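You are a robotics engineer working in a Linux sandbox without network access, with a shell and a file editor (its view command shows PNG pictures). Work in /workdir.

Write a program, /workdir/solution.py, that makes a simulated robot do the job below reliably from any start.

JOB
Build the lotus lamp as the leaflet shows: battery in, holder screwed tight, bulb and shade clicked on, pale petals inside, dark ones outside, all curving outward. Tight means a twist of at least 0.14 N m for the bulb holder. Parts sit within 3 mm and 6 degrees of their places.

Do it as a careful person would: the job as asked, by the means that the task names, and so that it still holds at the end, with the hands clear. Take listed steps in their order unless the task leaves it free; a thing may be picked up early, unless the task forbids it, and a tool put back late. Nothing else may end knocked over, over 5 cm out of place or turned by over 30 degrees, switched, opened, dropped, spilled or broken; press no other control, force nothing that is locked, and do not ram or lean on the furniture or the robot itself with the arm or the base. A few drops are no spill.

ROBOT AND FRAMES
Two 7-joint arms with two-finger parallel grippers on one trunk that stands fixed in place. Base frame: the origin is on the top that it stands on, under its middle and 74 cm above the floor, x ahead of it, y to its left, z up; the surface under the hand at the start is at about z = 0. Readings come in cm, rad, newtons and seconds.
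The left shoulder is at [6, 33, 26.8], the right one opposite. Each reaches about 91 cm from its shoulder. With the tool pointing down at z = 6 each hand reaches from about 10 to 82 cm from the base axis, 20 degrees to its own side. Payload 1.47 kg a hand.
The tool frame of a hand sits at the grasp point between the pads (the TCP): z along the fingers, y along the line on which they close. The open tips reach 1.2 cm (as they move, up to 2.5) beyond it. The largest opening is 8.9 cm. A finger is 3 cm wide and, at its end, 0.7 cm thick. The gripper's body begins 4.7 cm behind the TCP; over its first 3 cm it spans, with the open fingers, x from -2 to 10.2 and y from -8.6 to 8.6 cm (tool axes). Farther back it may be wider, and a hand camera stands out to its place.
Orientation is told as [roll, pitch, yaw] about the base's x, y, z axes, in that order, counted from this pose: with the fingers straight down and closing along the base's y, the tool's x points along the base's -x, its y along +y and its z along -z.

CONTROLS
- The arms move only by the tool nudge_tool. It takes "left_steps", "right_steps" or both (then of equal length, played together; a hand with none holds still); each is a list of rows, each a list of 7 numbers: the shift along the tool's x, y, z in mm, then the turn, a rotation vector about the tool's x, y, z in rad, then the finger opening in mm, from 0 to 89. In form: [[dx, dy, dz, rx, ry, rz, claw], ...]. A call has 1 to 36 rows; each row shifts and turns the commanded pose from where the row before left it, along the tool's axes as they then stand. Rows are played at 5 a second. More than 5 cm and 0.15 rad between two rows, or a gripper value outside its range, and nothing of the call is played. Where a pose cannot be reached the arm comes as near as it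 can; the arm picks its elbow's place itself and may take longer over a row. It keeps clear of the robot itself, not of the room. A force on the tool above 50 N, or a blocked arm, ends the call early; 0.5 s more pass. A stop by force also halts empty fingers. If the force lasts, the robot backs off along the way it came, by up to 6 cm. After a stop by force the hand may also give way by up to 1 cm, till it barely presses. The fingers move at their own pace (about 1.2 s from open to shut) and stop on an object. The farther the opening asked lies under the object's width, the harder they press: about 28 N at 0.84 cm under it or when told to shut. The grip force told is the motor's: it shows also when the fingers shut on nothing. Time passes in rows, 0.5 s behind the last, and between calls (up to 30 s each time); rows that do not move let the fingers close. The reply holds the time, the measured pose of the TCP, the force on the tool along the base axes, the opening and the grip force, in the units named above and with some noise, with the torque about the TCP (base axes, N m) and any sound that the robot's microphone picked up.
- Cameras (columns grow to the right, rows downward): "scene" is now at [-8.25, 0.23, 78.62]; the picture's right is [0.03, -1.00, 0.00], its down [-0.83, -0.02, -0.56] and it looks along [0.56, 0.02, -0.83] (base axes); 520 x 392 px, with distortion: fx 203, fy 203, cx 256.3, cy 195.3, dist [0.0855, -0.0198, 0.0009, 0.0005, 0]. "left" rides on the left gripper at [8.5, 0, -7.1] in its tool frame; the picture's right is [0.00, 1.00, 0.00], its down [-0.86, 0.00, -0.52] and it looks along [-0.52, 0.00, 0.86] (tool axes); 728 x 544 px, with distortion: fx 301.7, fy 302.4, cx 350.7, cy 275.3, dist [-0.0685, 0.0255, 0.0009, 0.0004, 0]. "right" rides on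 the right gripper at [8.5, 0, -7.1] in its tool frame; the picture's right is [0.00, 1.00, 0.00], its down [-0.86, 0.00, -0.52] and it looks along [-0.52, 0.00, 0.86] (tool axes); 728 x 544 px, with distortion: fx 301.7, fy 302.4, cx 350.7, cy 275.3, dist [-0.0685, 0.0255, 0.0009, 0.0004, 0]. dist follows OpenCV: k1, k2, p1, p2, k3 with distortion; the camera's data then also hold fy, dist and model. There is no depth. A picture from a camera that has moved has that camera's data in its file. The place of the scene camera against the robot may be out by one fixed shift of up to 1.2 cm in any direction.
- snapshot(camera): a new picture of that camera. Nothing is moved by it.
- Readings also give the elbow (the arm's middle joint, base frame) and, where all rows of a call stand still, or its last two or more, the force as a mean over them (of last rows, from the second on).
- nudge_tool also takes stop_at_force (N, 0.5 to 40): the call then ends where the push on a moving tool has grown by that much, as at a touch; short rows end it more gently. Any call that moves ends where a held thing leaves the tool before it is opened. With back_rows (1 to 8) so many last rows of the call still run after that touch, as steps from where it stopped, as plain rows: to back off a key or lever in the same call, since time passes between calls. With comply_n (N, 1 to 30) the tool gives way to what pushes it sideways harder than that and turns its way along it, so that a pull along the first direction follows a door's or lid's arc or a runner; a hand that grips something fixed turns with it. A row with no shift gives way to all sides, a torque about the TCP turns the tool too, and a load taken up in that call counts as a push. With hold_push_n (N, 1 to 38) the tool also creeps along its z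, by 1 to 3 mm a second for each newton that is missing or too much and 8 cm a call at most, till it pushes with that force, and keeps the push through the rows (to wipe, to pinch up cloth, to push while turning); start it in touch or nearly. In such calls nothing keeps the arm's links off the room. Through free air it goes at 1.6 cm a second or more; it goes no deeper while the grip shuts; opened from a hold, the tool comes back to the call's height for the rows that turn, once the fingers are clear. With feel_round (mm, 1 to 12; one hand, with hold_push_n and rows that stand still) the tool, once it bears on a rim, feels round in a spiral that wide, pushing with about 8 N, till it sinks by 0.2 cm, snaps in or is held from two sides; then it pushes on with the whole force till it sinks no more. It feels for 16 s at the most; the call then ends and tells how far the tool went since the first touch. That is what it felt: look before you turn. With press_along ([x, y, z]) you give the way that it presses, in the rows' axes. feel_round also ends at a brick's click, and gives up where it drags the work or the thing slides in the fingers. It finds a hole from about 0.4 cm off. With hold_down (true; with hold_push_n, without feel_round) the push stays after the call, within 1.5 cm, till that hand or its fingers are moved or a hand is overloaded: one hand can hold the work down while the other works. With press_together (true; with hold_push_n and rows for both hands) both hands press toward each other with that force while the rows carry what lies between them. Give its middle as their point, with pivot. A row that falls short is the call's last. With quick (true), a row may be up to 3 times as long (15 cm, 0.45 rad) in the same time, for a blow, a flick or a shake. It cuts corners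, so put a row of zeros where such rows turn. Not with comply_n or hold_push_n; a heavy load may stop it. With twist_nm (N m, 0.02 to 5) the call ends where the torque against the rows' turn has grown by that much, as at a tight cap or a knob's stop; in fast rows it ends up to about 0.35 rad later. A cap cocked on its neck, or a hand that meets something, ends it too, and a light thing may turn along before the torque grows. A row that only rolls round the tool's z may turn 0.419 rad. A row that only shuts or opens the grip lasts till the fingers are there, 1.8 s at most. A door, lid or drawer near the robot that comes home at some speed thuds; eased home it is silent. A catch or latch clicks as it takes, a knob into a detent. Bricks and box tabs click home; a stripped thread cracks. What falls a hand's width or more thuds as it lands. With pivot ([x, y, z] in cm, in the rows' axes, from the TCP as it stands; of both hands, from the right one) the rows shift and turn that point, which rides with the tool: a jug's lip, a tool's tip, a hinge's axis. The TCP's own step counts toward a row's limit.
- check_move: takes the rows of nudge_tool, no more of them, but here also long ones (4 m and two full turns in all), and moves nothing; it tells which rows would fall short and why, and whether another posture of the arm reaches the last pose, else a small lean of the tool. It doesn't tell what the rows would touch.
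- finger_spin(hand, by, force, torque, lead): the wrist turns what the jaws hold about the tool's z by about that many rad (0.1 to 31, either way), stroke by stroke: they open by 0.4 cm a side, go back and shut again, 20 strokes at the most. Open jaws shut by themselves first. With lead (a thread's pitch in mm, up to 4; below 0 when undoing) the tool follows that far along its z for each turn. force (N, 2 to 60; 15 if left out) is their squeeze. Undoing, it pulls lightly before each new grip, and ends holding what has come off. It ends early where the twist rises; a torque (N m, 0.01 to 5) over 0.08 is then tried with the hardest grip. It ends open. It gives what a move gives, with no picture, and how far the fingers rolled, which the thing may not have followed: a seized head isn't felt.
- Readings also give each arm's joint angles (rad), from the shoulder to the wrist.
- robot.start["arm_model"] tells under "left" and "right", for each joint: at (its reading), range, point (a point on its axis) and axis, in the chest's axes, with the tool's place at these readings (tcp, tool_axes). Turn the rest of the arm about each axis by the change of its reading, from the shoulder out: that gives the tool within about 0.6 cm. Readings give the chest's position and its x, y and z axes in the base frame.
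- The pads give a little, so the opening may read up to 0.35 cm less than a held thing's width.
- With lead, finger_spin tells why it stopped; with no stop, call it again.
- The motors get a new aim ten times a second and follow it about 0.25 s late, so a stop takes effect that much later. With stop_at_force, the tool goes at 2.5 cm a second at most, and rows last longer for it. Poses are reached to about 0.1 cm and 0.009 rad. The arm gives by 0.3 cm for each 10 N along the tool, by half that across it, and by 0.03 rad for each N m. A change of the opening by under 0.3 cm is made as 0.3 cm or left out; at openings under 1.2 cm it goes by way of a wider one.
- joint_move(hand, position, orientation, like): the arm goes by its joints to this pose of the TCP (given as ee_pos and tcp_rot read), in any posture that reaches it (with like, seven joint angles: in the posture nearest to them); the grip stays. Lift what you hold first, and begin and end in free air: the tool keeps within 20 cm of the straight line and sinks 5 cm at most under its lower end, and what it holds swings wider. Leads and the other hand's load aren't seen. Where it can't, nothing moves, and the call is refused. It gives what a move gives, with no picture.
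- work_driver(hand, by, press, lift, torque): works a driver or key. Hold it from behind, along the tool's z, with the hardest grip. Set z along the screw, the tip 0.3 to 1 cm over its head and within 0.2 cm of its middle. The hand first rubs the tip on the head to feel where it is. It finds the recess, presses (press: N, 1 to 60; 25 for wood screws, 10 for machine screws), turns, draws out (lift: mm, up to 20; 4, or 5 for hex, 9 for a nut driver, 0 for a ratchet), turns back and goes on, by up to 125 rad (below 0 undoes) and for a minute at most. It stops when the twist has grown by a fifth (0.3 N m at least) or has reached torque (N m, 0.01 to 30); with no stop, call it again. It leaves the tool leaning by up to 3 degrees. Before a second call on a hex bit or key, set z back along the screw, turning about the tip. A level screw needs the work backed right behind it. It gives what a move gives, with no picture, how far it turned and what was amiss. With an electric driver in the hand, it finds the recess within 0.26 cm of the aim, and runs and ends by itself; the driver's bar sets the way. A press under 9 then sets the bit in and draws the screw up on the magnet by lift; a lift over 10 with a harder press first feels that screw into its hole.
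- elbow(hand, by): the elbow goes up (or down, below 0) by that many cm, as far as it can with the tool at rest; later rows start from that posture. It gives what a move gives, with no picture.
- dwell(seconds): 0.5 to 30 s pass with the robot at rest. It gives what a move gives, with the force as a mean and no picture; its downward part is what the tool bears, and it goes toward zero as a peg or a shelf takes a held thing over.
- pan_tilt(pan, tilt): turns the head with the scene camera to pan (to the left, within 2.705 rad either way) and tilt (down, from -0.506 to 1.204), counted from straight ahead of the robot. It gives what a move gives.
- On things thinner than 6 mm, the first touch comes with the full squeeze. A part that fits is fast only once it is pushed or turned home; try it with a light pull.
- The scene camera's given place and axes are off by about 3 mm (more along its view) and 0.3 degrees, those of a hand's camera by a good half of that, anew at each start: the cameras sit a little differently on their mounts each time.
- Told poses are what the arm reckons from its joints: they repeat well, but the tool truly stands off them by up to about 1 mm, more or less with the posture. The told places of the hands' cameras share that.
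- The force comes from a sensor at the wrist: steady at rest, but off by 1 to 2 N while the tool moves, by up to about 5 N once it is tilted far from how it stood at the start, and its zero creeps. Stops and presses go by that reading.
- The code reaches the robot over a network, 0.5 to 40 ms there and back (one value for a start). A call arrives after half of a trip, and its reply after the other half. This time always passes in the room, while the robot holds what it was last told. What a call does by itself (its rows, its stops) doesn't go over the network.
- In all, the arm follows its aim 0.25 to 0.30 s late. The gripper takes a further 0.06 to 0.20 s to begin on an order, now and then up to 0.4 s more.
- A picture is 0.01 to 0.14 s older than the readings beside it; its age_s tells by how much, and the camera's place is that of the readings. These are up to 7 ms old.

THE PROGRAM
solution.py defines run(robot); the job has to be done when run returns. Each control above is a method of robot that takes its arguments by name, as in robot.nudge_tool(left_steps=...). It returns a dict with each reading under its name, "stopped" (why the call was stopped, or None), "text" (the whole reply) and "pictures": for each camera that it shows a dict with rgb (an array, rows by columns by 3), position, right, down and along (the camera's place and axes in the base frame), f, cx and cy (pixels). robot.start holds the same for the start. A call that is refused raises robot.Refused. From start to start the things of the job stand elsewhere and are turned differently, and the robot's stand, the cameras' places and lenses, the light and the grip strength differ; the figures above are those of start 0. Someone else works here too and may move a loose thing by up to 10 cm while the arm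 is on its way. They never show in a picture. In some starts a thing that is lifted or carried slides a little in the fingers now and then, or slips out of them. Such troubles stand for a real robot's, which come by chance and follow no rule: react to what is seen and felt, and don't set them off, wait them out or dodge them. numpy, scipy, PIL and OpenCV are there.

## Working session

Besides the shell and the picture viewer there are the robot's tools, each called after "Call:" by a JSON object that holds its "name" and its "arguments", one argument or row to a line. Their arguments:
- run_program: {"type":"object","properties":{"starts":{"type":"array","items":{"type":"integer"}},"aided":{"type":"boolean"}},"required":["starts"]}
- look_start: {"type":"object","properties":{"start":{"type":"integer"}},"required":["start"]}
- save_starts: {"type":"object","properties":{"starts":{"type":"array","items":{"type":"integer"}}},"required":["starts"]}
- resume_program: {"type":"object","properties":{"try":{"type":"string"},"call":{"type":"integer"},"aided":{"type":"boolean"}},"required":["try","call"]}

Start 0 reads:
clock: 0.0
left_ee_pos: [37.69, 10.51, 31.85]
left_tcp_rot: [-0.001, 0.002, 0.0]
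left_wrist_force: [0.0, 0.0, 0.0]
left_wrist_torque: [0.0, 0.0, 0.0]
left_gripper_width: 8.89
left_gripper_force: 0.0
left_joint angles: [0.775, -0.311, -0.136, 2.094, -0.04, 1.356, -2.487]
left_elbow: [3.7, 36.31, 56.3]
right_ee_pos: [41.77, -19.95, 28.12]
right_tcp_rot: [0.0, 0.0, 0.0]
right_wrist_force: [0.0, 0.0, 0.0]
right_wrist_torque: [0.0, 0.0, 0.0]
right_gripper_width: 8.89
right_gripper_force: 0.1
right_joint angles: [1.398, -0.548, -0.852, 2.201, -0.414, 1.342, -2.417]
right_elbow: [7.8, -45.79, 53.61]
chest position: [0.01, 0.0, 26.79]
chest axes: [[1.0, -0.0002, 0.0], [0.0002, 1.0, 0.0], [0.0, 0.0, 1.0]]
head pan, tilt: [0.03, 0.981]
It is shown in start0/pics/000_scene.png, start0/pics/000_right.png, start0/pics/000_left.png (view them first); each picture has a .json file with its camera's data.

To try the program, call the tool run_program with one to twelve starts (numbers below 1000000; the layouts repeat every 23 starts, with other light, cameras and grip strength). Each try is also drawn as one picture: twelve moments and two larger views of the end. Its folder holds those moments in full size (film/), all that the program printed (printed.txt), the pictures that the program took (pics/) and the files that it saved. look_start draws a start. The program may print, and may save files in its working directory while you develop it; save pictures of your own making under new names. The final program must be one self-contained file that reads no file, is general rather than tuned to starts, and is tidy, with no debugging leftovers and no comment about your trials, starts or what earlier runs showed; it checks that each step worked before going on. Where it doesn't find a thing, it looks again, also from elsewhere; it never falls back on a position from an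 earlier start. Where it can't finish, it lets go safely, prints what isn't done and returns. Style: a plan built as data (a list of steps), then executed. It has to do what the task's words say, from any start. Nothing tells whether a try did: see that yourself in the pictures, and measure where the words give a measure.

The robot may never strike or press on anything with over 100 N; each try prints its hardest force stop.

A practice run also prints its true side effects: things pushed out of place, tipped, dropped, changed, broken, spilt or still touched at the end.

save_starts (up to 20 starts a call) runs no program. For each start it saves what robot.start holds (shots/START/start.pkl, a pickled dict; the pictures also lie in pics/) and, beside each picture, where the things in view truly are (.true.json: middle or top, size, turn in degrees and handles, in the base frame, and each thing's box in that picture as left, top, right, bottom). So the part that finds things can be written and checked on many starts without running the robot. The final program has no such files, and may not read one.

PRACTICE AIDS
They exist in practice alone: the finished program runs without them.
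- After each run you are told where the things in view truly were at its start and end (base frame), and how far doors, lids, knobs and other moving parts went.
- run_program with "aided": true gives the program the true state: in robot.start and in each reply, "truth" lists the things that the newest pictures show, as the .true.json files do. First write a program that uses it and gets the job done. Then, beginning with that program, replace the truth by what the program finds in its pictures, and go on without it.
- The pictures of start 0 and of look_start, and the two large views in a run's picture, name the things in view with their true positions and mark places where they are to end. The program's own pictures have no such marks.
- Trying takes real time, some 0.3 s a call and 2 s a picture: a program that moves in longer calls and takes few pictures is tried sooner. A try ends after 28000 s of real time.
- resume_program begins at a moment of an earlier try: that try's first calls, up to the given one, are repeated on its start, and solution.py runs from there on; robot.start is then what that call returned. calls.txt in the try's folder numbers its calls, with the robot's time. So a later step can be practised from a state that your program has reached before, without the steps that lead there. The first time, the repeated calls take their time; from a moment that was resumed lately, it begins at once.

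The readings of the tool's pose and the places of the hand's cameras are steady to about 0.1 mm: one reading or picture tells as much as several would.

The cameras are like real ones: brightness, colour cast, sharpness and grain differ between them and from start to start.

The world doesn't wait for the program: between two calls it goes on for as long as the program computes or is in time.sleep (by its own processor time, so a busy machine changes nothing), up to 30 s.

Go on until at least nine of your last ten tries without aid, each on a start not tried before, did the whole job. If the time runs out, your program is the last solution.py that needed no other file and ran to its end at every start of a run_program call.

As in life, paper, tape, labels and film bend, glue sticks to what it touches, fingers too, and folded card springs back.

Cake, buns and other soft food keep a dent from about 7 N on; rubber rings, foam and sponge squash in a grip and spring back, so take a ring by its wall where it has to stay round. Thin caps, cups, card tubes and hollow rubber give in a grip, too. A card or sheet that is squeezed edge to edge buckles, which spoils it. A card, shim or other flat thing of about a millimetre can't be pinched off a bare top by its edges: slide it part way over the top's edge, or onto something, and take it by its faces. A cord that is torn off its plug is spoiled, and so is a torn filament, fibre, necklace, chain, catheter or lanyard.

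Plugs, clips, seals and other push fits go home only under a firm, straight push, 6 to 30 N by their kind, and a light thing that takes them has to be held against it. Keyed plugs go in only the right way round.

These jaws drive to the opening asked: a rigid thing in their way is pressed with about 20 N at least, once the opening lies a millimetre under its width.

```bash
cd /workdir; ls -laR . | head -50; cat start0/pics/*.json | head -150; nproc; free -g; python3 -V
```

```text
.:
total 16
drwxr-xr-x  4 agent agent 4096 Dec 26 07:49 .
drwxr-xr-x 22 root  root  4096 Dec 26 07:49 ..
drwxr-xr-x  2 agent agent 4096 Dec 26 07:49 pics
drwxr-xr-x  3 agent agent 4096 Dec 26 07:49 start0

./pics:
total 8
drwxr-xr-x 2 agent agent 4096 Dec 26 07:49 .
drwxr-xr-x 4 agent agent 4096 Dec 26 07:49 ..

./start0:
total 12
drwxr-xr-x 3 agent agent 4096 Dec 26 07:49 .
drwxr-xr-x 4 agent agent 4096 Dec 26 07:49 ..
drwxr-xr-x 2 agent agent 4096 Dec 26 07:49 pics

./start0/pics:
total 1428
drwxr-xr-x 2 agent agent   4096 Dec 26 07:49 .
drwxr-xr-x 3 agent agent   4096 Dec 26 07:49 ..
-rw-r--r-- 1 agent agent    271 Jan  1  1970 000_left.json
-rw-r--r-- 1 agent agent 631447 Jan  1  1970 000_left.png
-rw-r--r-- 1 agent agent    268 Jan  1  1970 000_right.json
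-rw-r--r-- 1 agent agent 503252 Jan  1  1970 000_right.png
-rw-r--r-- 1 agent agent    271 Jan  1  1970 000_scene.json
-rw-r--r-- 1 agent agent 299735 Jan  1  1970 000_scene.png
{"position": [29.21, 10.48, 38.93], "right": [0.0008, 1.0, -0.0007], "down": [0.8567, -0.0003, 0.5156], "along": [0.5156, -0.001, -0.8567], "f": 301.7, "cx": 350.7, "cy": 275.3, "fy": 302.4, "dist": [-0.0685, 0.0255, 0.0009, 0.0004, 0], "model": "radial", "age_s": 0.069}{"position": [33.28, -19.89, 35.14], "right": [0.0008, 1.0, 0.0009], "down": [0.856, -0.001, 0.5169], "along": [0.5169, 0.0003, -0.856], "f": 301.7, "cx": 350.7, "cy": 275.3, "fy": 302.4, "dist": [-0.0685, 0.0255, 0.0009, 0.0004, 0], "model": "radial", "age_s": 0.088}{"position": [-8.25, 0.23, 78.62], "right": [0.0299, -0.9996, 0.0], "down": [-0.8304, -0.0248, -0.5566], "along": [0.5564, 0.0166, -0.8308], "f": 203.0, "cx": 256.3, "cy": 195.3, "fy": 203.0, "dist": [0.0855, -0.0198, 0.0009, 0.0005, 0], "model": "radial", "age_s": 0.08}2
               total        used        free      shared  buff/cache   available
Mem:               3           0           3           0           0           3
Swap:              0           0           0
Python 3.13.15
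```

View /workdir/start0/pics/000_scene.png

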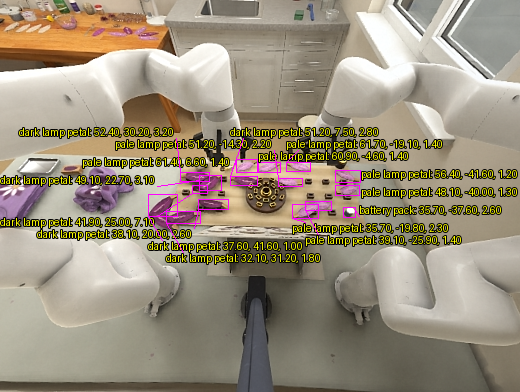

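View /workdir/start0/pics/000_right.png

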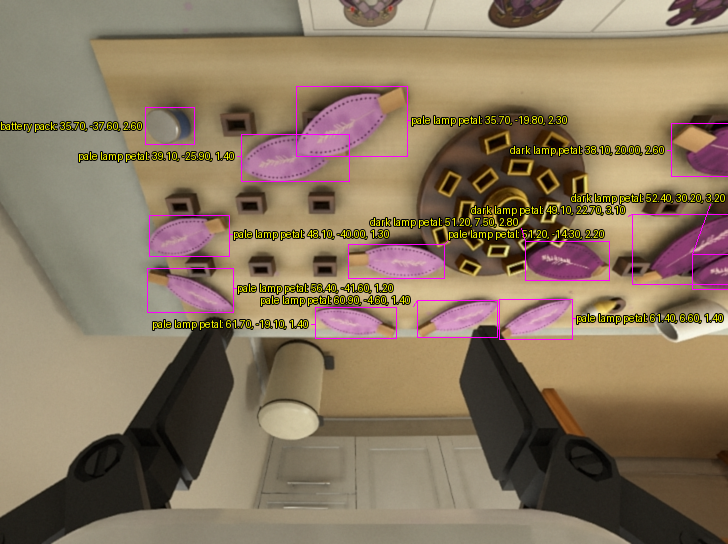

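View /workdir/start0/pics/000_left.png

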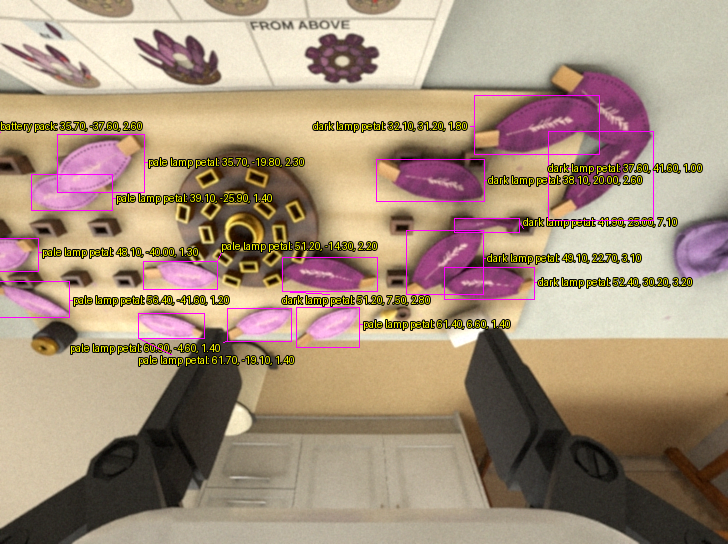

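Call:
{"name": "save_starts", "arguments": {
  "starts": [0,1,2,3,4,5,6,7,8,9,10,11]
}}

```text
shots/0: start.pkl, pics/000_scene.true.json, pics/000_right.true.json, pics/000_left.true.json
shots/1: start.pkl, pics/000_scene.true.json, pics/000_right.true.json, pics/000_left.true.json
shots/2: start.pkl, pics/000_scene.true.json, pics/000_right.true.json, pics/000_left.true.json
shots/3: start.pkl, pics/000_scene.true.json, pics/000_right.true.json, pics/000_left.true.json
shots/4: start.pkl, pics/000_scene.true.json, pics/000_right.true.json, pics/000_left.true.json
shots/5: start.pkl, pics/000_scene.true.json, pics/000_right.true.json, pics/000_left.true.json
shots/6: start.pkl, pics/000_scene.true.json, pics/000_right.true.json, pics/000_left.true.json
shots/7: start.pkl, pics/000_scene.true.json, pics/000_right.true.json, pics/000_left.true.json
shots/8: start.pkl, pics/000_scene.true.json, pics/000_right.true.json, pics/000_left.true.json
shots/9: start.pkl, pics/000_scene.true.json, pics/000_right.true.json, pics/000_left.true.json
shots/10: start.pkl, pics/000_scene.true.json, pics/000_right.true.json, pics/000_left.true.json
shots/11: start.pkl, pics/000_scene.true.json, pics/000_right.true.json, pics/000_left.true.json
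```

Call:
{"name": "look_start", "arguments": {
  "start": 1
}}

```text
clock: 0.0
left_ee_pos: [34.67, 18.16, 33.93]
left_tcp_rot: [0.0, 0.002, 0.0]
left_wrist_force: [0.0, 0.0, 0.0]
left_wrist_torque: [0.0, 0.0, 0.0]
left_gripper_width: 8.88
left_gripper_force: 0.0
left_joint angles: [1.077, -0.597, -0.433, 2.203, -0.237, 1.497, -2.41]
left_elbow: [1.99, 45.1, 53.7]
right_ee_pos: [41.49, -20.53, 27.3]
right_tcp_rot: [0.003, -0.002, -0.001]
right_wrist_force: [0.0, 0.0, 0.0]
right_wrist_torque: [0.0, 0.0, 0.0]
right_gripper_width: 8.88
right_gripper_force: 0.1
right_joint angles: [1.388, -0.572, -0.855, 2.234, -0.435, 1.326, -2.412]
right_elbow: [7.5, -46.48, 53.31]
chest position: [0.0, -0.01, 26.8]
chest axes: [[1.0, -0.0002, 0.0], [0.0002, 1.0, 0.0], [0.0, 0.0, 1.0]]
head pan, tilt: [0.054, 0.977]
pictures: runs/002_start1/pics/000_scene.png, runs/002_start1/pics/000_right.png, runs/002_start1/pics/000_left.png
```

```bash
cd /workdir; ls -R shots/0 runs; for f in shots/0/pics/*.true.json; do echo $f; cat $f; echo; done; python3 -c "
import pickle
d=pickle.load(open('shots/0/start.pkl','rb'))
for k,v in d.items():
    if k!='pictures': print(k,v)
print({k:list(v.keys()) for k,v in d['pictures'].items()})
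"; pip list 2>/dev/null
```

```text
runs:
002_start1

runs/002_start1:
pics

runs/002_start1/pics:
000_left.json
000_left.png
000_right.json
000_right.png
000_scene.json
000_scene.png

shots/0:
pics
start.pkl

shots/0/pics:
000_left.json
000_left.png
000_left.true.json
000_right.json
000_right.png
000_right.true.json
000_scene.json
000_scene.png
000_scene.true.json
shots/0/pics/000_left.true.json
{"time_s": 0.0, "things": [{"name": "battery pack", "centre": [35.7, -37.6, 2.6], "size": [3.0, 3.0, 3.4], "yaw": -76.0, "tilt": 0, "foot_top_z": [0.9, 4.3], "box": [-28, 158, -21, 175]}, {"name": "pale lamp petal", "centre": [56.4, -41.6, 1.2], "size": [4.4, 3.0, 11.4], "yaw": 150.0, "tilt": 104, "foot_top_z": [-1.8, 4.2], "box": [-19, 281, 69, 317]}, {"name": "pale lamp petal", "centre": [35.7, -19.8, 2.3], "size": [4.4, 3.0, 11.4], "yaw": 24.0, "tilt": 93, "foot_top_z": [0.3, 4.3], "box": [57, 134, 144, 192]}, {"name": "pale lamp petal", "centre": [48.1, -40.0, 1.3], "size": [4.4, 3.0, 11.4], "yaw": 19.0, "tilt": 108, "foot_top_z": [-1.9, 4.5], "box": [-26, 238, 38, 271]}, {"name": "pale lamp petal", "centre": [61.4, 6.6, 1.4], "size": [4.4, 3.0, 11.4], "yaw": -147.0, "tilt": 106, "foot_top_z": [-1.6, 4.5], "box": [296, 307, 359, 347]}, {"name": "pale lamp petal", "centre": [60.9, -4.6, 1.4], "size": [4.4, 3.0, 11.4], "yaw": -157.0, "tilt": 106, "foot_top_z": [-1.6, 4.5], "box": [227, 308, 291, 341]}, {"name": "pale lamp petal", "centre": [61.7, -19.1, 1.4], "size": [4.4, 3.0, 11.4], "yaw": -15.0, "tilt": 106, "foot_top_z": [-1.6, 4.5], "box": [138, 313, 204, 338]}, {"name": "pale lamp petal", "centre": [51.2, -14.3, 2.2], "size": [4.4, 3.0, 11.4], "yaw": -178.0, "tilt": 94, "foot_top_z": [0.3, 4.0], "box": [143, 261, 217, 289]}, {"name": "pale lamp petal", "centre": [39.1,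 -25.9, 1.4], "size": [4.4, 3.0, 11.4], "yaw": 10.0, "tilt": 106, "foot_top_z": [-1.6, 4.5], "box": [31, 174, 112, 210]}, {"name": "dark lamp petal", "centre": [51.2, 7.5, 2.8], "size": [5.4, 4.8, 12.6], "yaw": 165.0, "tilt": 60, "foot_top_z": [-2.8, 8.3], "box": [282, 257, 377, 291]}, {"name": "dark lamp petal", "centre": [49.1, 22.7, 3.1], "size": [5.4, 4.8, 12.6], "yaw": 54.0, "tilt": 57, "foot_top_z": [-2.7, 8.8], "box": [406, 230, 483, 294]}, {"name": "dark lamp petal", "centre": [52.4, 30.2, 3.2], "size": [5.4, 4.8, 12.6], "yaw": 177.0, "tilt": 65, "foot_top_z": [-1.8, 8.1], "box": [444, 267, 534, 299]}, {"name": "dark lamp petal", "centre": [38.1, 20.0, 2.6], "size": [5.4, 4.8, 12.6], "yaw": -15.0, "tilt": 73, "foot_top_z": [-2.4, 7.6], "box": [376, 159, 484, 201]}, {"name": "dark lamp petal", "centre": [41.9, 25.0, 7.1], "size": [5.4, 4.8, 12.6], "yaw": 90.0, "tilt": 2, "foot_top_z": [0.8, 13.5], "box": [454, 218, 519, 232]}, {"name": "dark lamp petal", "centre": [37.6, 41.6, 1.0], "size": [5.4, 4.8, 12.6], "yaw": 47.0, "tilt": 75, "foot_top_z": [-3.0, 5.0], "box": [548, 131, 653, 220]}, {"name": "dark lamp petal", "centre": [32.1, 31.2, 1.8], "size": [5.4, 4.8, 12.6], "yaw": 13.0, "tilt": 68, "foot_top_z": [-3.0, 6.6], "box": [474, 95, 599, 154]}]}
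shots/0/pics/000_right.true.json
{"time_s": 0.0, "things": [{"name": "battery pack", "centre": [35.7, -37.6, 2.6], "size": [3.0, 3.0, 3.4], "yaw": -76.0, "tilt": 0, "foot_top_z": [0.9, 4.3], "box": [145, 107, 194, 144]}, {"name": "pale lamp petal", "centre": [56.4, -41.6, 1.2], "size": [4.4, 3.0, 11.4], "yaw": 150.0, "tilt": 104, "foot_top_z": [-1.8, 4.2], "box": [147, 268, 233, 312]}, {"name": "pale lamp petal", "centre": [35.7, -19.8, 2.3], "size": [4.4, 3.0, 11.4], "yaw": 24.0, "tilt": 93, "foot_top_z": [0.3, 4.3], "box": [296, 86, 407, 156]}, {"name": "pale lamp petal", "centre": [48.1, -40.0, 1.3], "size": [4.4, 3.0, 11.4], "yaw": 19.0, "tilt": 108, "foot_top_z": [-1.9, 4.5], "box": [149, 215, 229, 256]}, {"name": "pale lamp petal", "centre": [61.4, 6.6, 1.4], "size": [4.4, 3.0, 11.4], "yaw": -147.0, "tilt": 106, "foot_top_z": [-1.6, 4.5], "box": [499, 299, 572, 339]}, {"name": "pale lamp petal", "centre": [60.9, -4.6, 1.4], "size": [4.4, 3.0, 11.4], "yaw": -157.0, "tilt": 106, "foot_top_z": [-1.6, 4.5], "box": [417, 300, 497, 337]}, {"name": "pale lamp petal", "centre": [61.7, -19.1, 1.4], "size": [4.4, 3.0, 11.4], "yaw": -15.0, "tilt": 106, "foot_top_z": [-1.6, 4.5], "box": [315, 307, 396, 338]}, {"name": "pale lamp petal", "centre": [51.2, -14.3, 2.2], "size": [4.4, 3.0, 11.4], "yaw": -178.0, "tilt": 94, "foot_top_z": [0.3, 4.0], "box": [348, 244, 444, 278]}, {"name": "pale lamp petal", "centre": [39.1, -25.9, 1.4], "size": [4.4, 3.0, 11.4], "yaw": 10.0, "tilt": 106, "foot_top_z": [-1.6, 4.5], "box": [241, 134, 349, 181]}, {"name": "dark lamp petal", "centre": [51.2, 7.5, 2.8], "size": [5.4, 4.8, 12.6], "yaw": 165.0, "tilt": 60, "foot_top_z": [-2.8, 8.3], "box": [525, 241, 609, 280]}, {"name": "dark lamp petal", "centre": [49.1, 22.7, 3.1], "size": [5.4, 4.8, 12.6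], "yaw": 54.0, "tilt": 57, "foot_top_z": [-2.7, 8.8], "box": [632, 214, 730, 284]}, {"name": "dark lamp petal", "centre": [52.4, 30.2, 3.2], "size": [5.4, 4.8, 12.6], "yaw": 177.0, "tilt": 65, "foot_top_z": [-1.8, 8.1], "box": [692, 254, 729, 289]}, {"name": "dark lamp petal", "centre": [38.1, 20.0, 2.6], "size": [5.4, 4.8, 12.6], "yaw": -15.0, "tilt": 73, "foot_top_z": [-2.4, 7.6], "box": [671, 123, 732, 176]}, {"name": "dark lamp petal", "centre": [41.9, 25.0, 7.1], "size": [5.4, 4.8, 12.6], "yaw": 90.0, "tilt": 2, "foot_top_z": [0.8, 13.5]}, {"name": "dark lamp petal", "centre": [37.6, 41.6, 1.0], "size": [5.4, 4.8, 12.6], "yaw": 47.0, "tilt": 75, "foot_top_z": [-3.0, 5.0]}, {"name": "dark lamp petal", "centre": [32.1, 31.2, 1.8], "size": [5.4, 4.8, 12.6], "yaw": 13.0, "tilt": 68, "foot_top_z": [-3.0, 6.6]}]}
shots/0/pics/000_scene.true.json
{"time_s": 0.0, "things": [{"name": "battery pack", "centre": [35.7, -37.6, 2.6], "size": [3.0, 3.0, 3.4], "yaw": -76.0, "tilt": 0, "foot_top_z": [0.9, 4.3], "box": [343, 207, 355, 217]}, {"name": "pale lamp petal", "centre": [56.4, -41.6, 1.2], "size": [4.4, 3.0, 11.4], "yaw": 150.0, "tilt": 104, "foot_top_z": [-1.8, 4.2], "box": [335, 170, 360, 182]}, {"name": "pale lamp petal", "centre": [35.7, -19.8, 2.3], "size": [4.4, 3.0, 11.4], "yaw": 24.0, "tilt": 93, "foot_top_z": [0.3, 4.3], "box": [292, 204, 318, 218]}, {"name": "pale lamp petal", "centre": [48.1, -40.0, 1.3], "size": [4.4, 3.0, 11.4], "yaw": 19.0, "tilt": 108, "foot_top_z": [-1.9, 4.5], "box": [335, 185, 359, 195]}, {"name": "pale lamp petal", "centre": [61.4, 6.6, 1.4], "size": [4.4, 3.0, 11.4], "yaw": -147.0, "tilt": 106, "foot_top_z": [-1.6, 4.5], "box": [236, 159, 257, 172]}, {"name": "pale lamp petal", "centre": [60.9, -4.6, 1.4], "size": [4.4, 3.0, 11.4], "yaw":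 -157.0, "tilt": 106, "foot_top_z": [-1.6, 4.5], "box": [258, 162, 280, 172]}, {"name": "pale lamp petal", "centre": [61.7, -19.1, 1.4], "size": [4.4, 3.0, 11.4], "yaw": -15.0, "tilt": 106, "foot_top_z": [-1.6, 4.5], "box": [286, 162, 310, 171]}, {"name": "pale lamp petal", "centre": [51.2, -14.3, 2.2], "size": [4.4, 3.0, 11.4], "yaw": -178.0, "tilt": 94, "foot_top_z": [0.3, 4.0], "box": [278, 178, 302, 186]}, {"name": "pale lamp petal", "centre": [39.1, -25.9, 1.4], "size": [4.4, 3.0, 11.4], "yaw": 10.0, "tilt": 106, "foot_top_z": [-1.6, 4.5], "box": [305, 201, 331, 210]}, {"name": "dark lamp petal", "centre": [51.2, 7.5, 2.8], "size": [5.4, 4.8, 12.6], "yaw": 165.0, "tilt": 60, "foot_top_z": [-2.8, 8.3], "box": [230, 176, 257, 185]}, {"name": "dark lamp petal", "centre": [49.1, 22.7, 3.1], "size": [5.4, 4.8, 12.6], "yaw": 54.0, "tilt": 57, "foot_top_z": [-2.7, 8.8], "box": [199, 175, 221, 190]}, {"name": "dark lamp petal", "centre": [52.4, 30.2, 3.2], "size": [5.4, 4.8, 12.6], "yaw": 177.0, "tilt": 65, "foot_top_z": [-1.8, 8.1], "box": [180, 172, 209, 181]}, {"name": "dark lamp petal", "centre": [38.1, 20.0, 2.6], "size": [5.4, 4.8, 12.6], "yaw": -15.0, "tilt": 73, "foot_top_z": [-2.4, 7.6], "box": [198, 199, 228, 209]}, {"name": "dark lamp petal", "centre": [41.9, 25.0, 7.1], "size": [5.4, 4.8, 12.6], "yaw": 90.0, "tilt": 2, "foot_top_z": [0.8, 13.5], "box": [192, 185, 207, 193]}, {"name": "dark lamp petal", "centre": [37.6, 41.6, 1.0], "size": [5.4, 4.8, 12.6], "yaw": 47.0, "tilt": 75, "foot_top_z": [-3.0, 5.0], "box": [148, 194, 177, 216]}, {"name": "dark lamp petal", "centre": [32.1, 31.2, 1.8], "size": [5.4, 4.8, 12.6], "yaw": 13.0, "tilt": 68, "foot_top_z": [-3.0, 6.6], "box": [166, 211, 200, 223]}]}
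stopped None
text clock: 0.0
left_ee_pos: [37.69, 10.51, 31.85]
left_tcp_rot: [-0.001, 0.002, 0.0]
left_wrist_force: [0.0, 0.0, 0.0]
left_wrist_torque: [0.0, 0.0, 0.0]
left_gripper_width: 8.89
left_gripper_force: 0.0
left_joint angles: [0.775, -0.311, -0.136, 2.094, -0.04, 1.356, -2.487]
left_elbow: [3.7, 36.31, 56.3]
right_ee_pos: [41.77, -19.95, 28.12]
right_tcp_rot: [0.0, 0.0, 0.0]
right_wrist_force: [0.0, 0.0, 0.0]
right_wrist_torque: [0.0, 0.0, 0.0]
right_gripper_width: 8.89
right_gripper_force: 0.1
right_joint angles: [1.398, -0.548, -0.852, 2.201, -0.414, 1.342, -2.417]
right_elbow: [7.8, -45.79, 53.61]
chest position: [0.01, 0.0, 26.79]
chest axes: [[1.0, -0.0002, 0.0], [0.0002, 1.0, 0.0], [0.0, 0.0, 1.0]]
head pan, tilt: [0.03, 0.981]
clock 0.0
left_ee_pos [37.69, 10.51, 31.85]
left_tcp_rot [-0.001, 0.002, 0.0]
left_wrist_force [0.0, 0.0, 0.0]
left_wrist_torque [0.0, 0.0, 0.0]
left_gripper_width 8.89
left_gripper_force 0.0
left_joint angles [0.775, -0.311, -0.136, 2.094, -0.04, 1.356, -2.487]
left_elbow [3.7, 36.31, 56.3]
right_ee_pos [41.77, -19.95, 28.12]
right_tcp_rot [0.0, 0.0, 0.0]
right_wrist_force [0.0, 0.0, 0.0]
right_wrist_torque [0.0, 0.0, 0.0]
right_gripper_width 8.89
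right_gripper_force 0.1
right_joint angles [1.398, -0.548, -0.852, 2.201, -0.414, 1.342, -2.417]
right_elbow [7.8, -45.79, 53.61]
chest position [0.01, 0.0, 26.79]
chest axes [[1.0, -0.0002, 0.0], [0.0002, 1.0, 0.0], [0.0, 0.0, 1.0]]
head pan, tilt [0.03, 0.981]
arm_model {'left': {'at': [0.7758, -0.31049, -0.13579, 2.0944, -0.04084, 1.35542, -2.48692], 'range': [[-3.05433, 3.05433], [-2.02458, 2.05949], [-3.05433, 3.05433], [-0.05236, 3.15905], [-3.05433, 3.05433], [-1.65806, 3.10669], [-3.05433, 3.05433]], 'point': [[6.0, 33.0, 0.0], [6.0, 33.0, 0.0], [-0.39, 39.27, 27.9], [3.64, 36.31, 29.49], [31.68, 15.16, 29.73], [31.68, 15.16, 29.73], [37.7, 10.52, 20.03]], 'axis': [[0.0, 0.0, -1.0], [0.7002, 0.7139, 0.0], [0.2181, -0.2139, -0.9522], [0.6018, 0.7976, -0.0413], [-0.7744, 0.5954, 0.2139], [0.6093, 0.7929, -0.0014], [0.001, 0.001, 1.0]], 'slides': [False, False, False, False, False, False, False], 'tcp': [37.68, 10.51, 5.05], 'tool_axes': [[-1.0, 0.0004, 0.001], [0.0004, 1.0, -0.001], [-0.001, -0.001, -1.0]]}, 'right': {'at': [1.39818, -0.54716, -0.85242, 2.20034, -0.41364, 1.34216, -2.41798], 'range': [[-3.05433, 3.05433], [-2.02458, 2.05949], [-3.05433, 3.05433], [-0.05236, 3.15905], [-3.05433, 3.05433], [-1.65806, 3.10669], [-3.05433, 3.05433]], 'point': [[6.0, -33.0, 0.0], [6.0, -33.0, 0.0], [3.38, -48.02, 25.02], [7.78, -45.79, 26.82], [36.05, -24.98, 25.99], [36.05, -24.98, 25.99], [41.75, -19.94, 16.3]], 'axis': [[0.0, 0.0, 1.0], [-0.9852, 0.1717, 0.0], [-0.0893, -0.5126, 0.854], [-0.538, 0.7464, 0.3917], [0.7301, 0.6449, -0.226], [-0.662, 0.7495, 0.0002], [0.0004, 0.0006, -1.0]], 'slides': [False, False, False, False, False, False, False], 'tcp': [41.76, -19.93, 1.32], 'tool_axes': [[-1.0, 0.0001, -0.0004], [0.0001, 1.0, 0.0006], [0.0004, 0.0006, -1.0]]}}
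{'scene': ['position', 'right', 'down', 'along', 'f', 'cx', 'cy', 'fy', 'dist', 'model', 'age_s', 'rgb'], 'right': ['position', 'right', 'down', 'along', 'f', 'cx', 'cy', 'fy', 'dist', 'model', 'age_s', 'rgb'], 'left': ['position', 'right', 'down', 'along', 'f', 'cx', 'cy', 'fy', 'dist', 'model', 'age_s', 'rgb']}
```

View /workdir/runs/002_start1/pics/000_left.png

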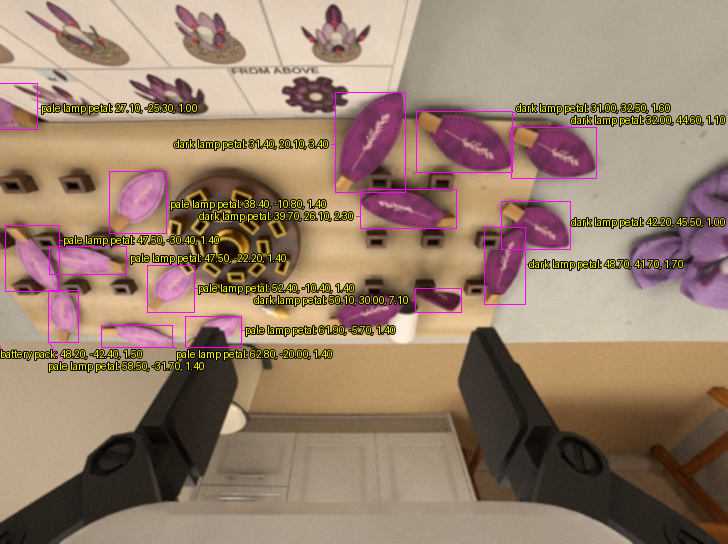

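View /workdir/runs/002_start1/pics/000_right.png

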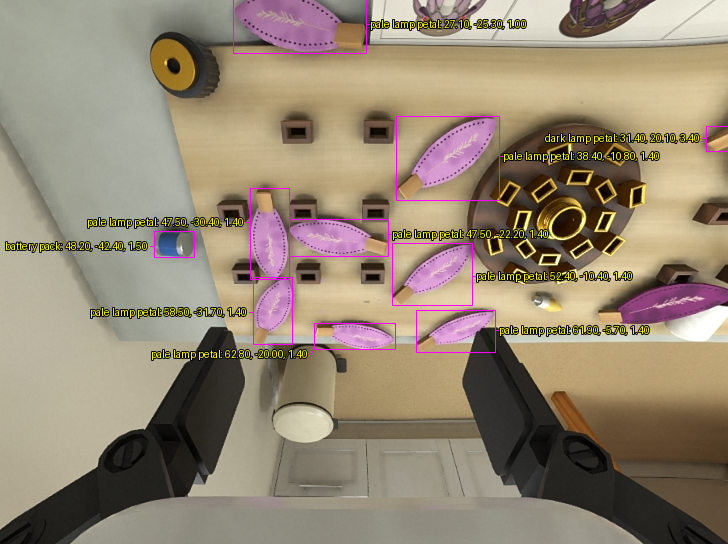

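```bash
cd /workdir; mkdir -p v; cat > mont.py <<'E'
import pickle,sys,cv2,numpy as np
def load(s): return pickle.load(open(f'shots/{s}/start.pkl','rb'))
for grp in ([0,1,2],[3,4,5],[6,7,8],[9,10,11]):
    rows=[]
    for s in grp:
        d=load(s)
        rows.append(np.hstack([d['pictures'][c]['rgb'][:380] for c in ('right','left')]))
    cv2.imwrite(f'v/m{grp[0]}.png',np.vstack(rows)[:,:,::-1])
E
python3 mont.py; python3 -c "import numpy,scipy,cv2,PIL;print(numpy.__version__,scipy.__version__,cv2.__version__)"; python3 -c "import torch" ; python3 -c "import mujoco"; python3 -c "import matplotlib";python3 -c "import sklearn"; which gcc g++ cc
```

```text
2.3.5 1.16.1 4.12.0Traceback (most recent call last):
  File "<string>", line 1, in <module>
    import torch
ModuleNotFoundError: No module named 'torch'
Traceback (most recent call last):
  File "<string>", line 1, in <module>
    import matplotlib
ModuleNotFoundError: No module named 'matplotlib'
Traceback (most recent call last):
  File "<string>", line 1, in <module>
    import sklearn
ModuleNotFoundError: No module named 'sklearn'
which: no gcc in (/usr/local/sbin:/usr/local/bin:/usr/sbin:/usr/bin:/sbin:/bin)
which: no g++ in (/usr/local/sbin:/usr/local/bin:/usr/sbin:/usr/bin:/sbin:/bin)
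which: no cc in (/usr/local/sbin:/usr/local/bin:/usr/sbin:/usr/bin:/sbin:/bin)
```

View /workdir/v/m0.png

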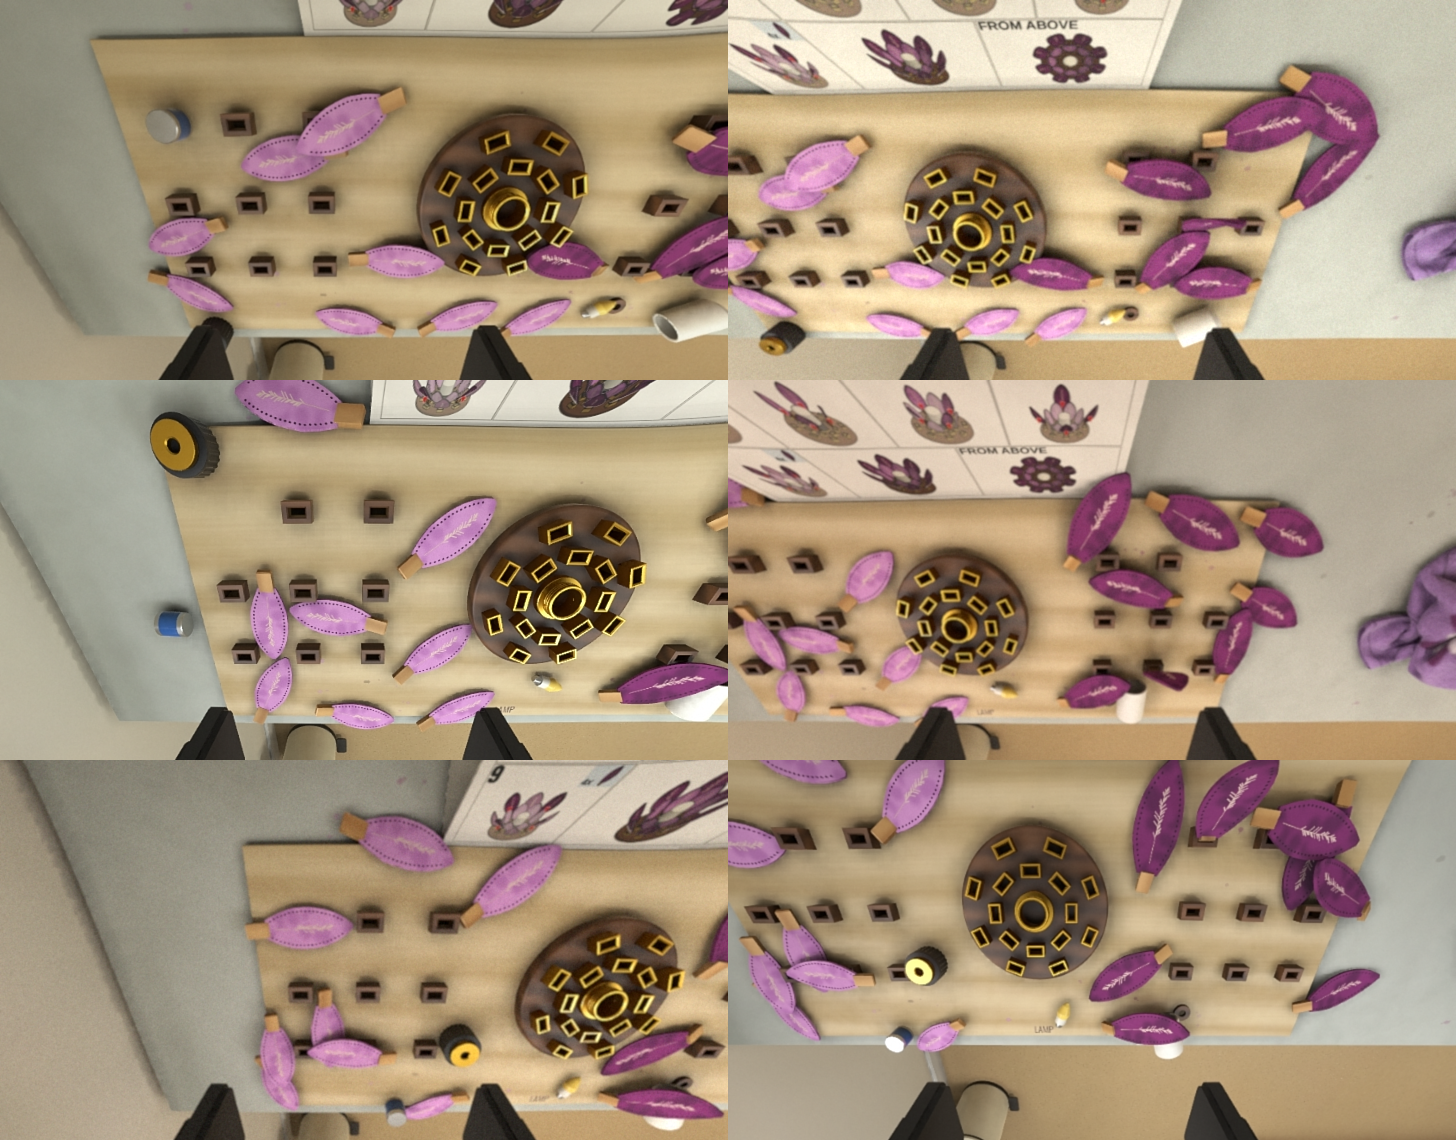

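View /workdir/v/m3.png

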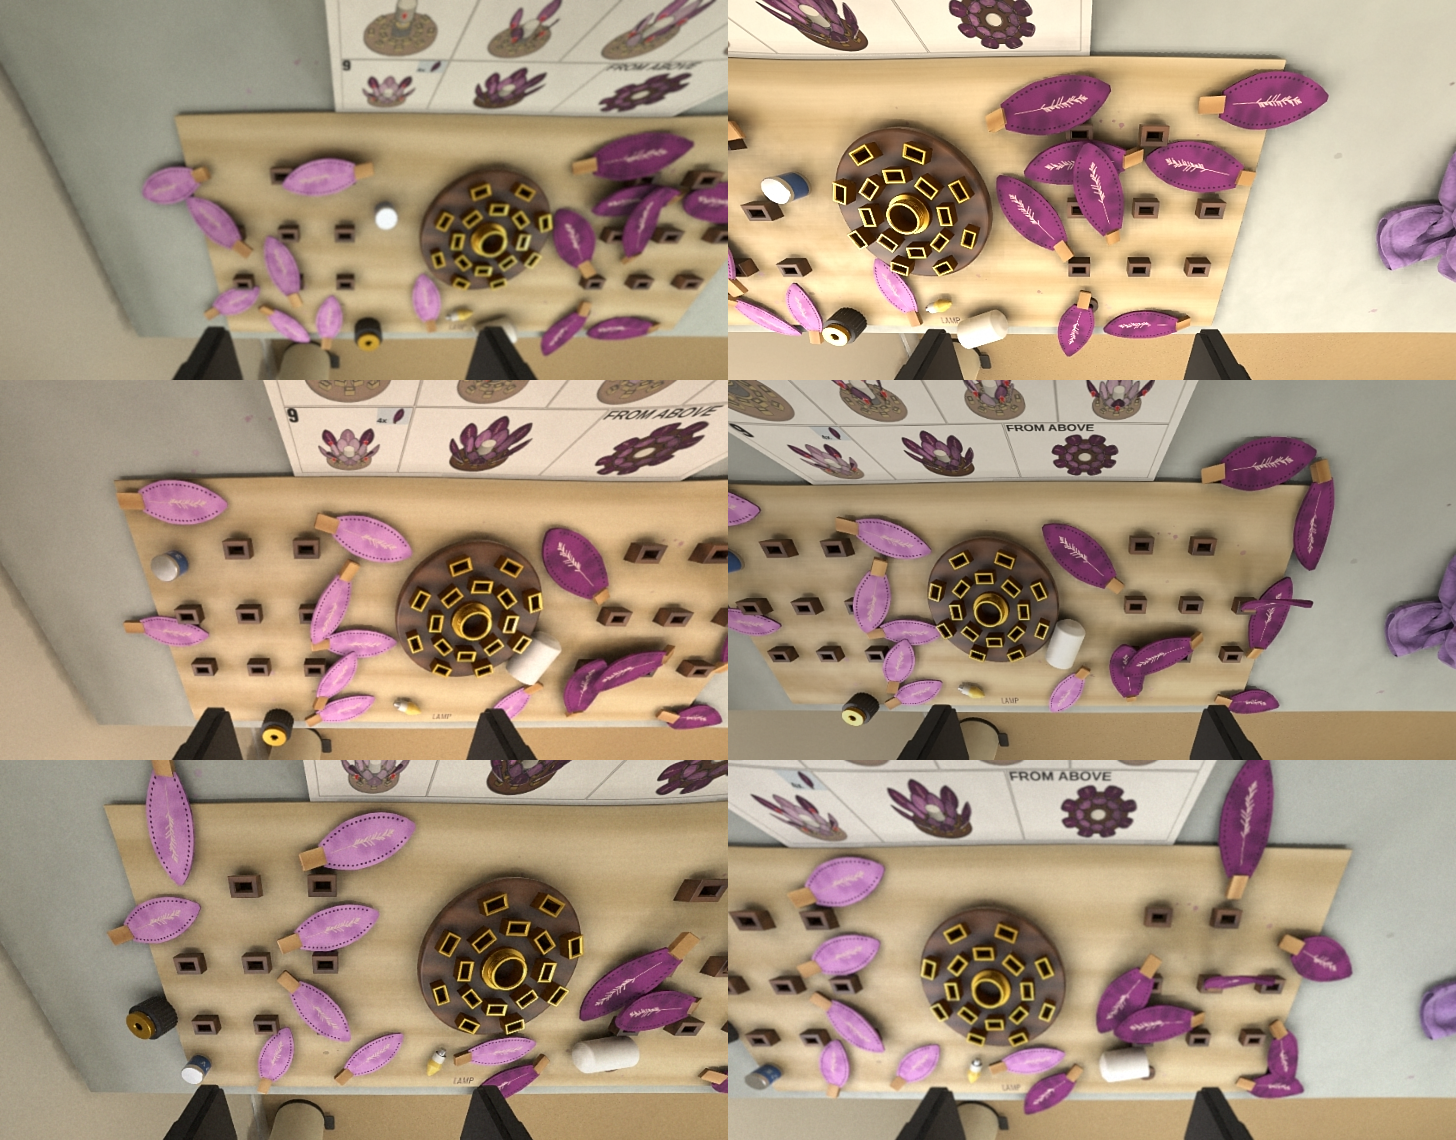

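View /workdir/v/m6.png

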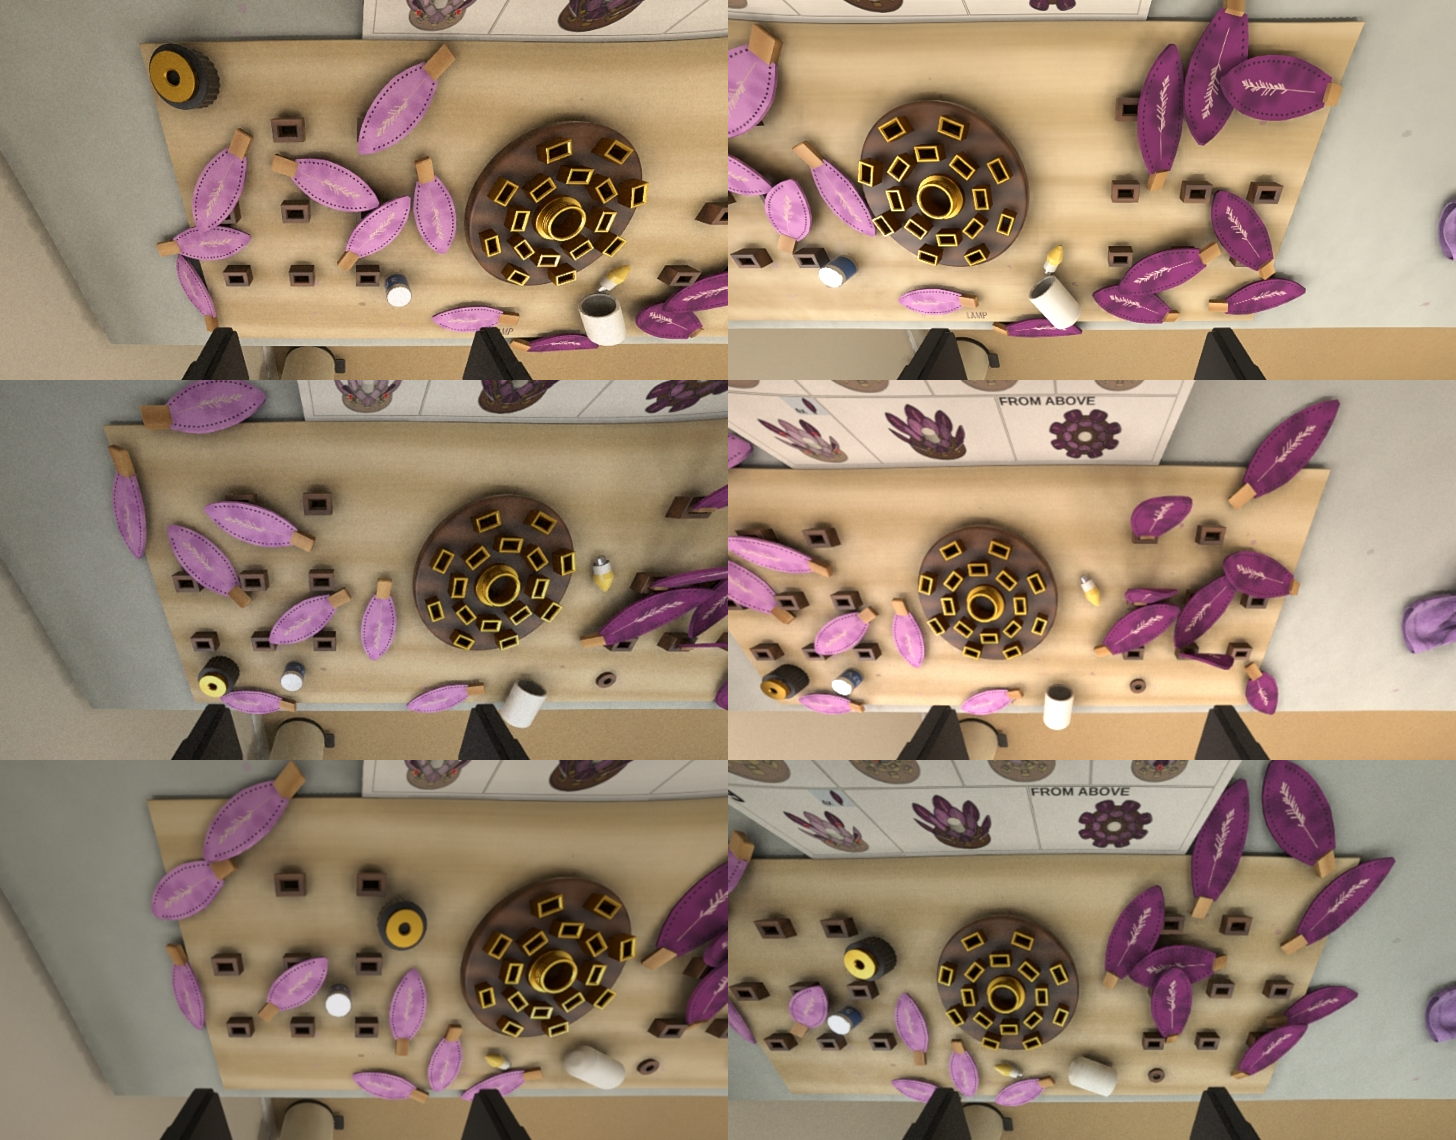

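View /workdir/v/m9.png

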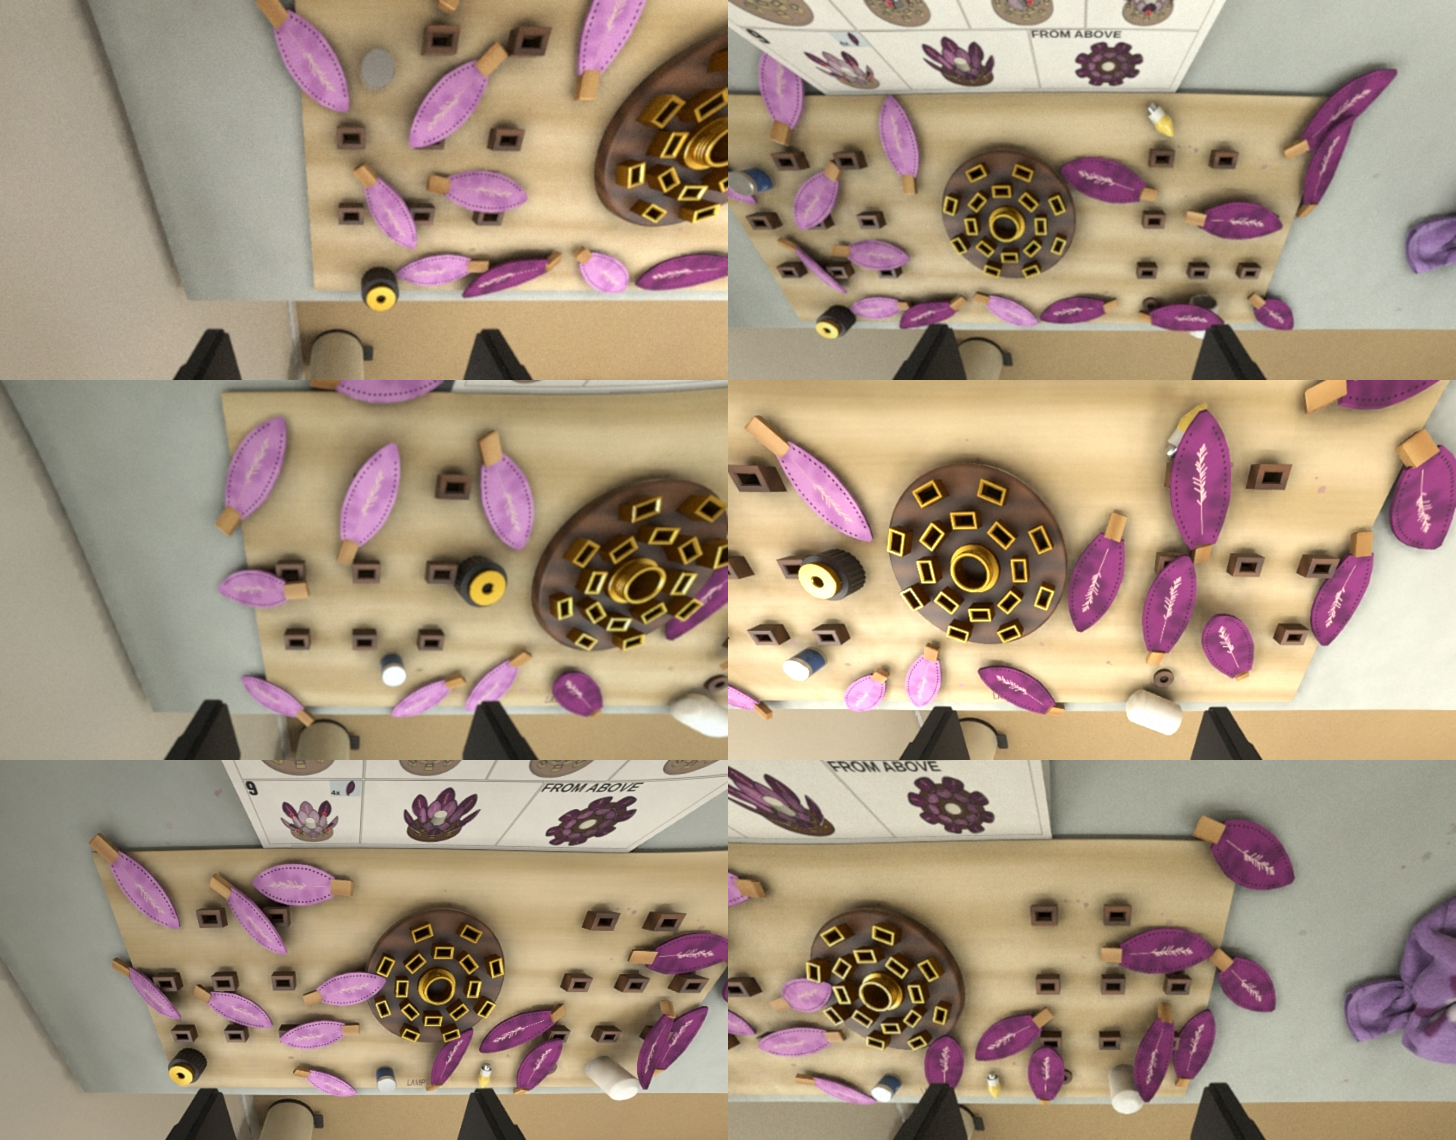

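Call:
{"name": "save_starts", "arguments": {
  "starts": [12,13,14,15,16,17,18,19,20,21,22]
}}

```text
shots/12: start.pkl, pics/000_scene.true.json, pics/000_right.true.json, pics/000_left.true.json
shots/13: start.pkl, pics/000_scene.true.json, pics/000_right.true.json, pics/000_left.true.json
shots/14: start.pkl, pics/000_scene.true.json, pics/000_right.true.json, pics/000_left.true.json
shots/15: start.pkl, pics/000_scene.true.json, pics/000_right.true.json, pics/000_left.true.json
shots/16: start.pkl, pics/000_scene.true.json, pics/000_right.true.json, pics/000_left.true.json
shots/17: start.pkl, pics/000_scene.true.json, pics/000_right.true.json, pics/000_left.true.json
shots/18: start.pkl, pics/000_scene.true.json, pics/000_right.true.json, pics/000_left.true.json
shots/19: start.pkl, pics/000_scene.true.json, pics/000_right.true.json, pics/000_left.true.json
shots/20: start.pkl, pics/000_scene.true.json, pics/000_right.true.json, pics/000_left.true.json
shots/21: start.pkl, pics/000_scene.true.json, pics/000_right.true.json, pics/000_left.true.json
shots/22: start.pkl, pics/000_scene.true.json, pics/000_right.true.json, pics/000_left.true.json
```

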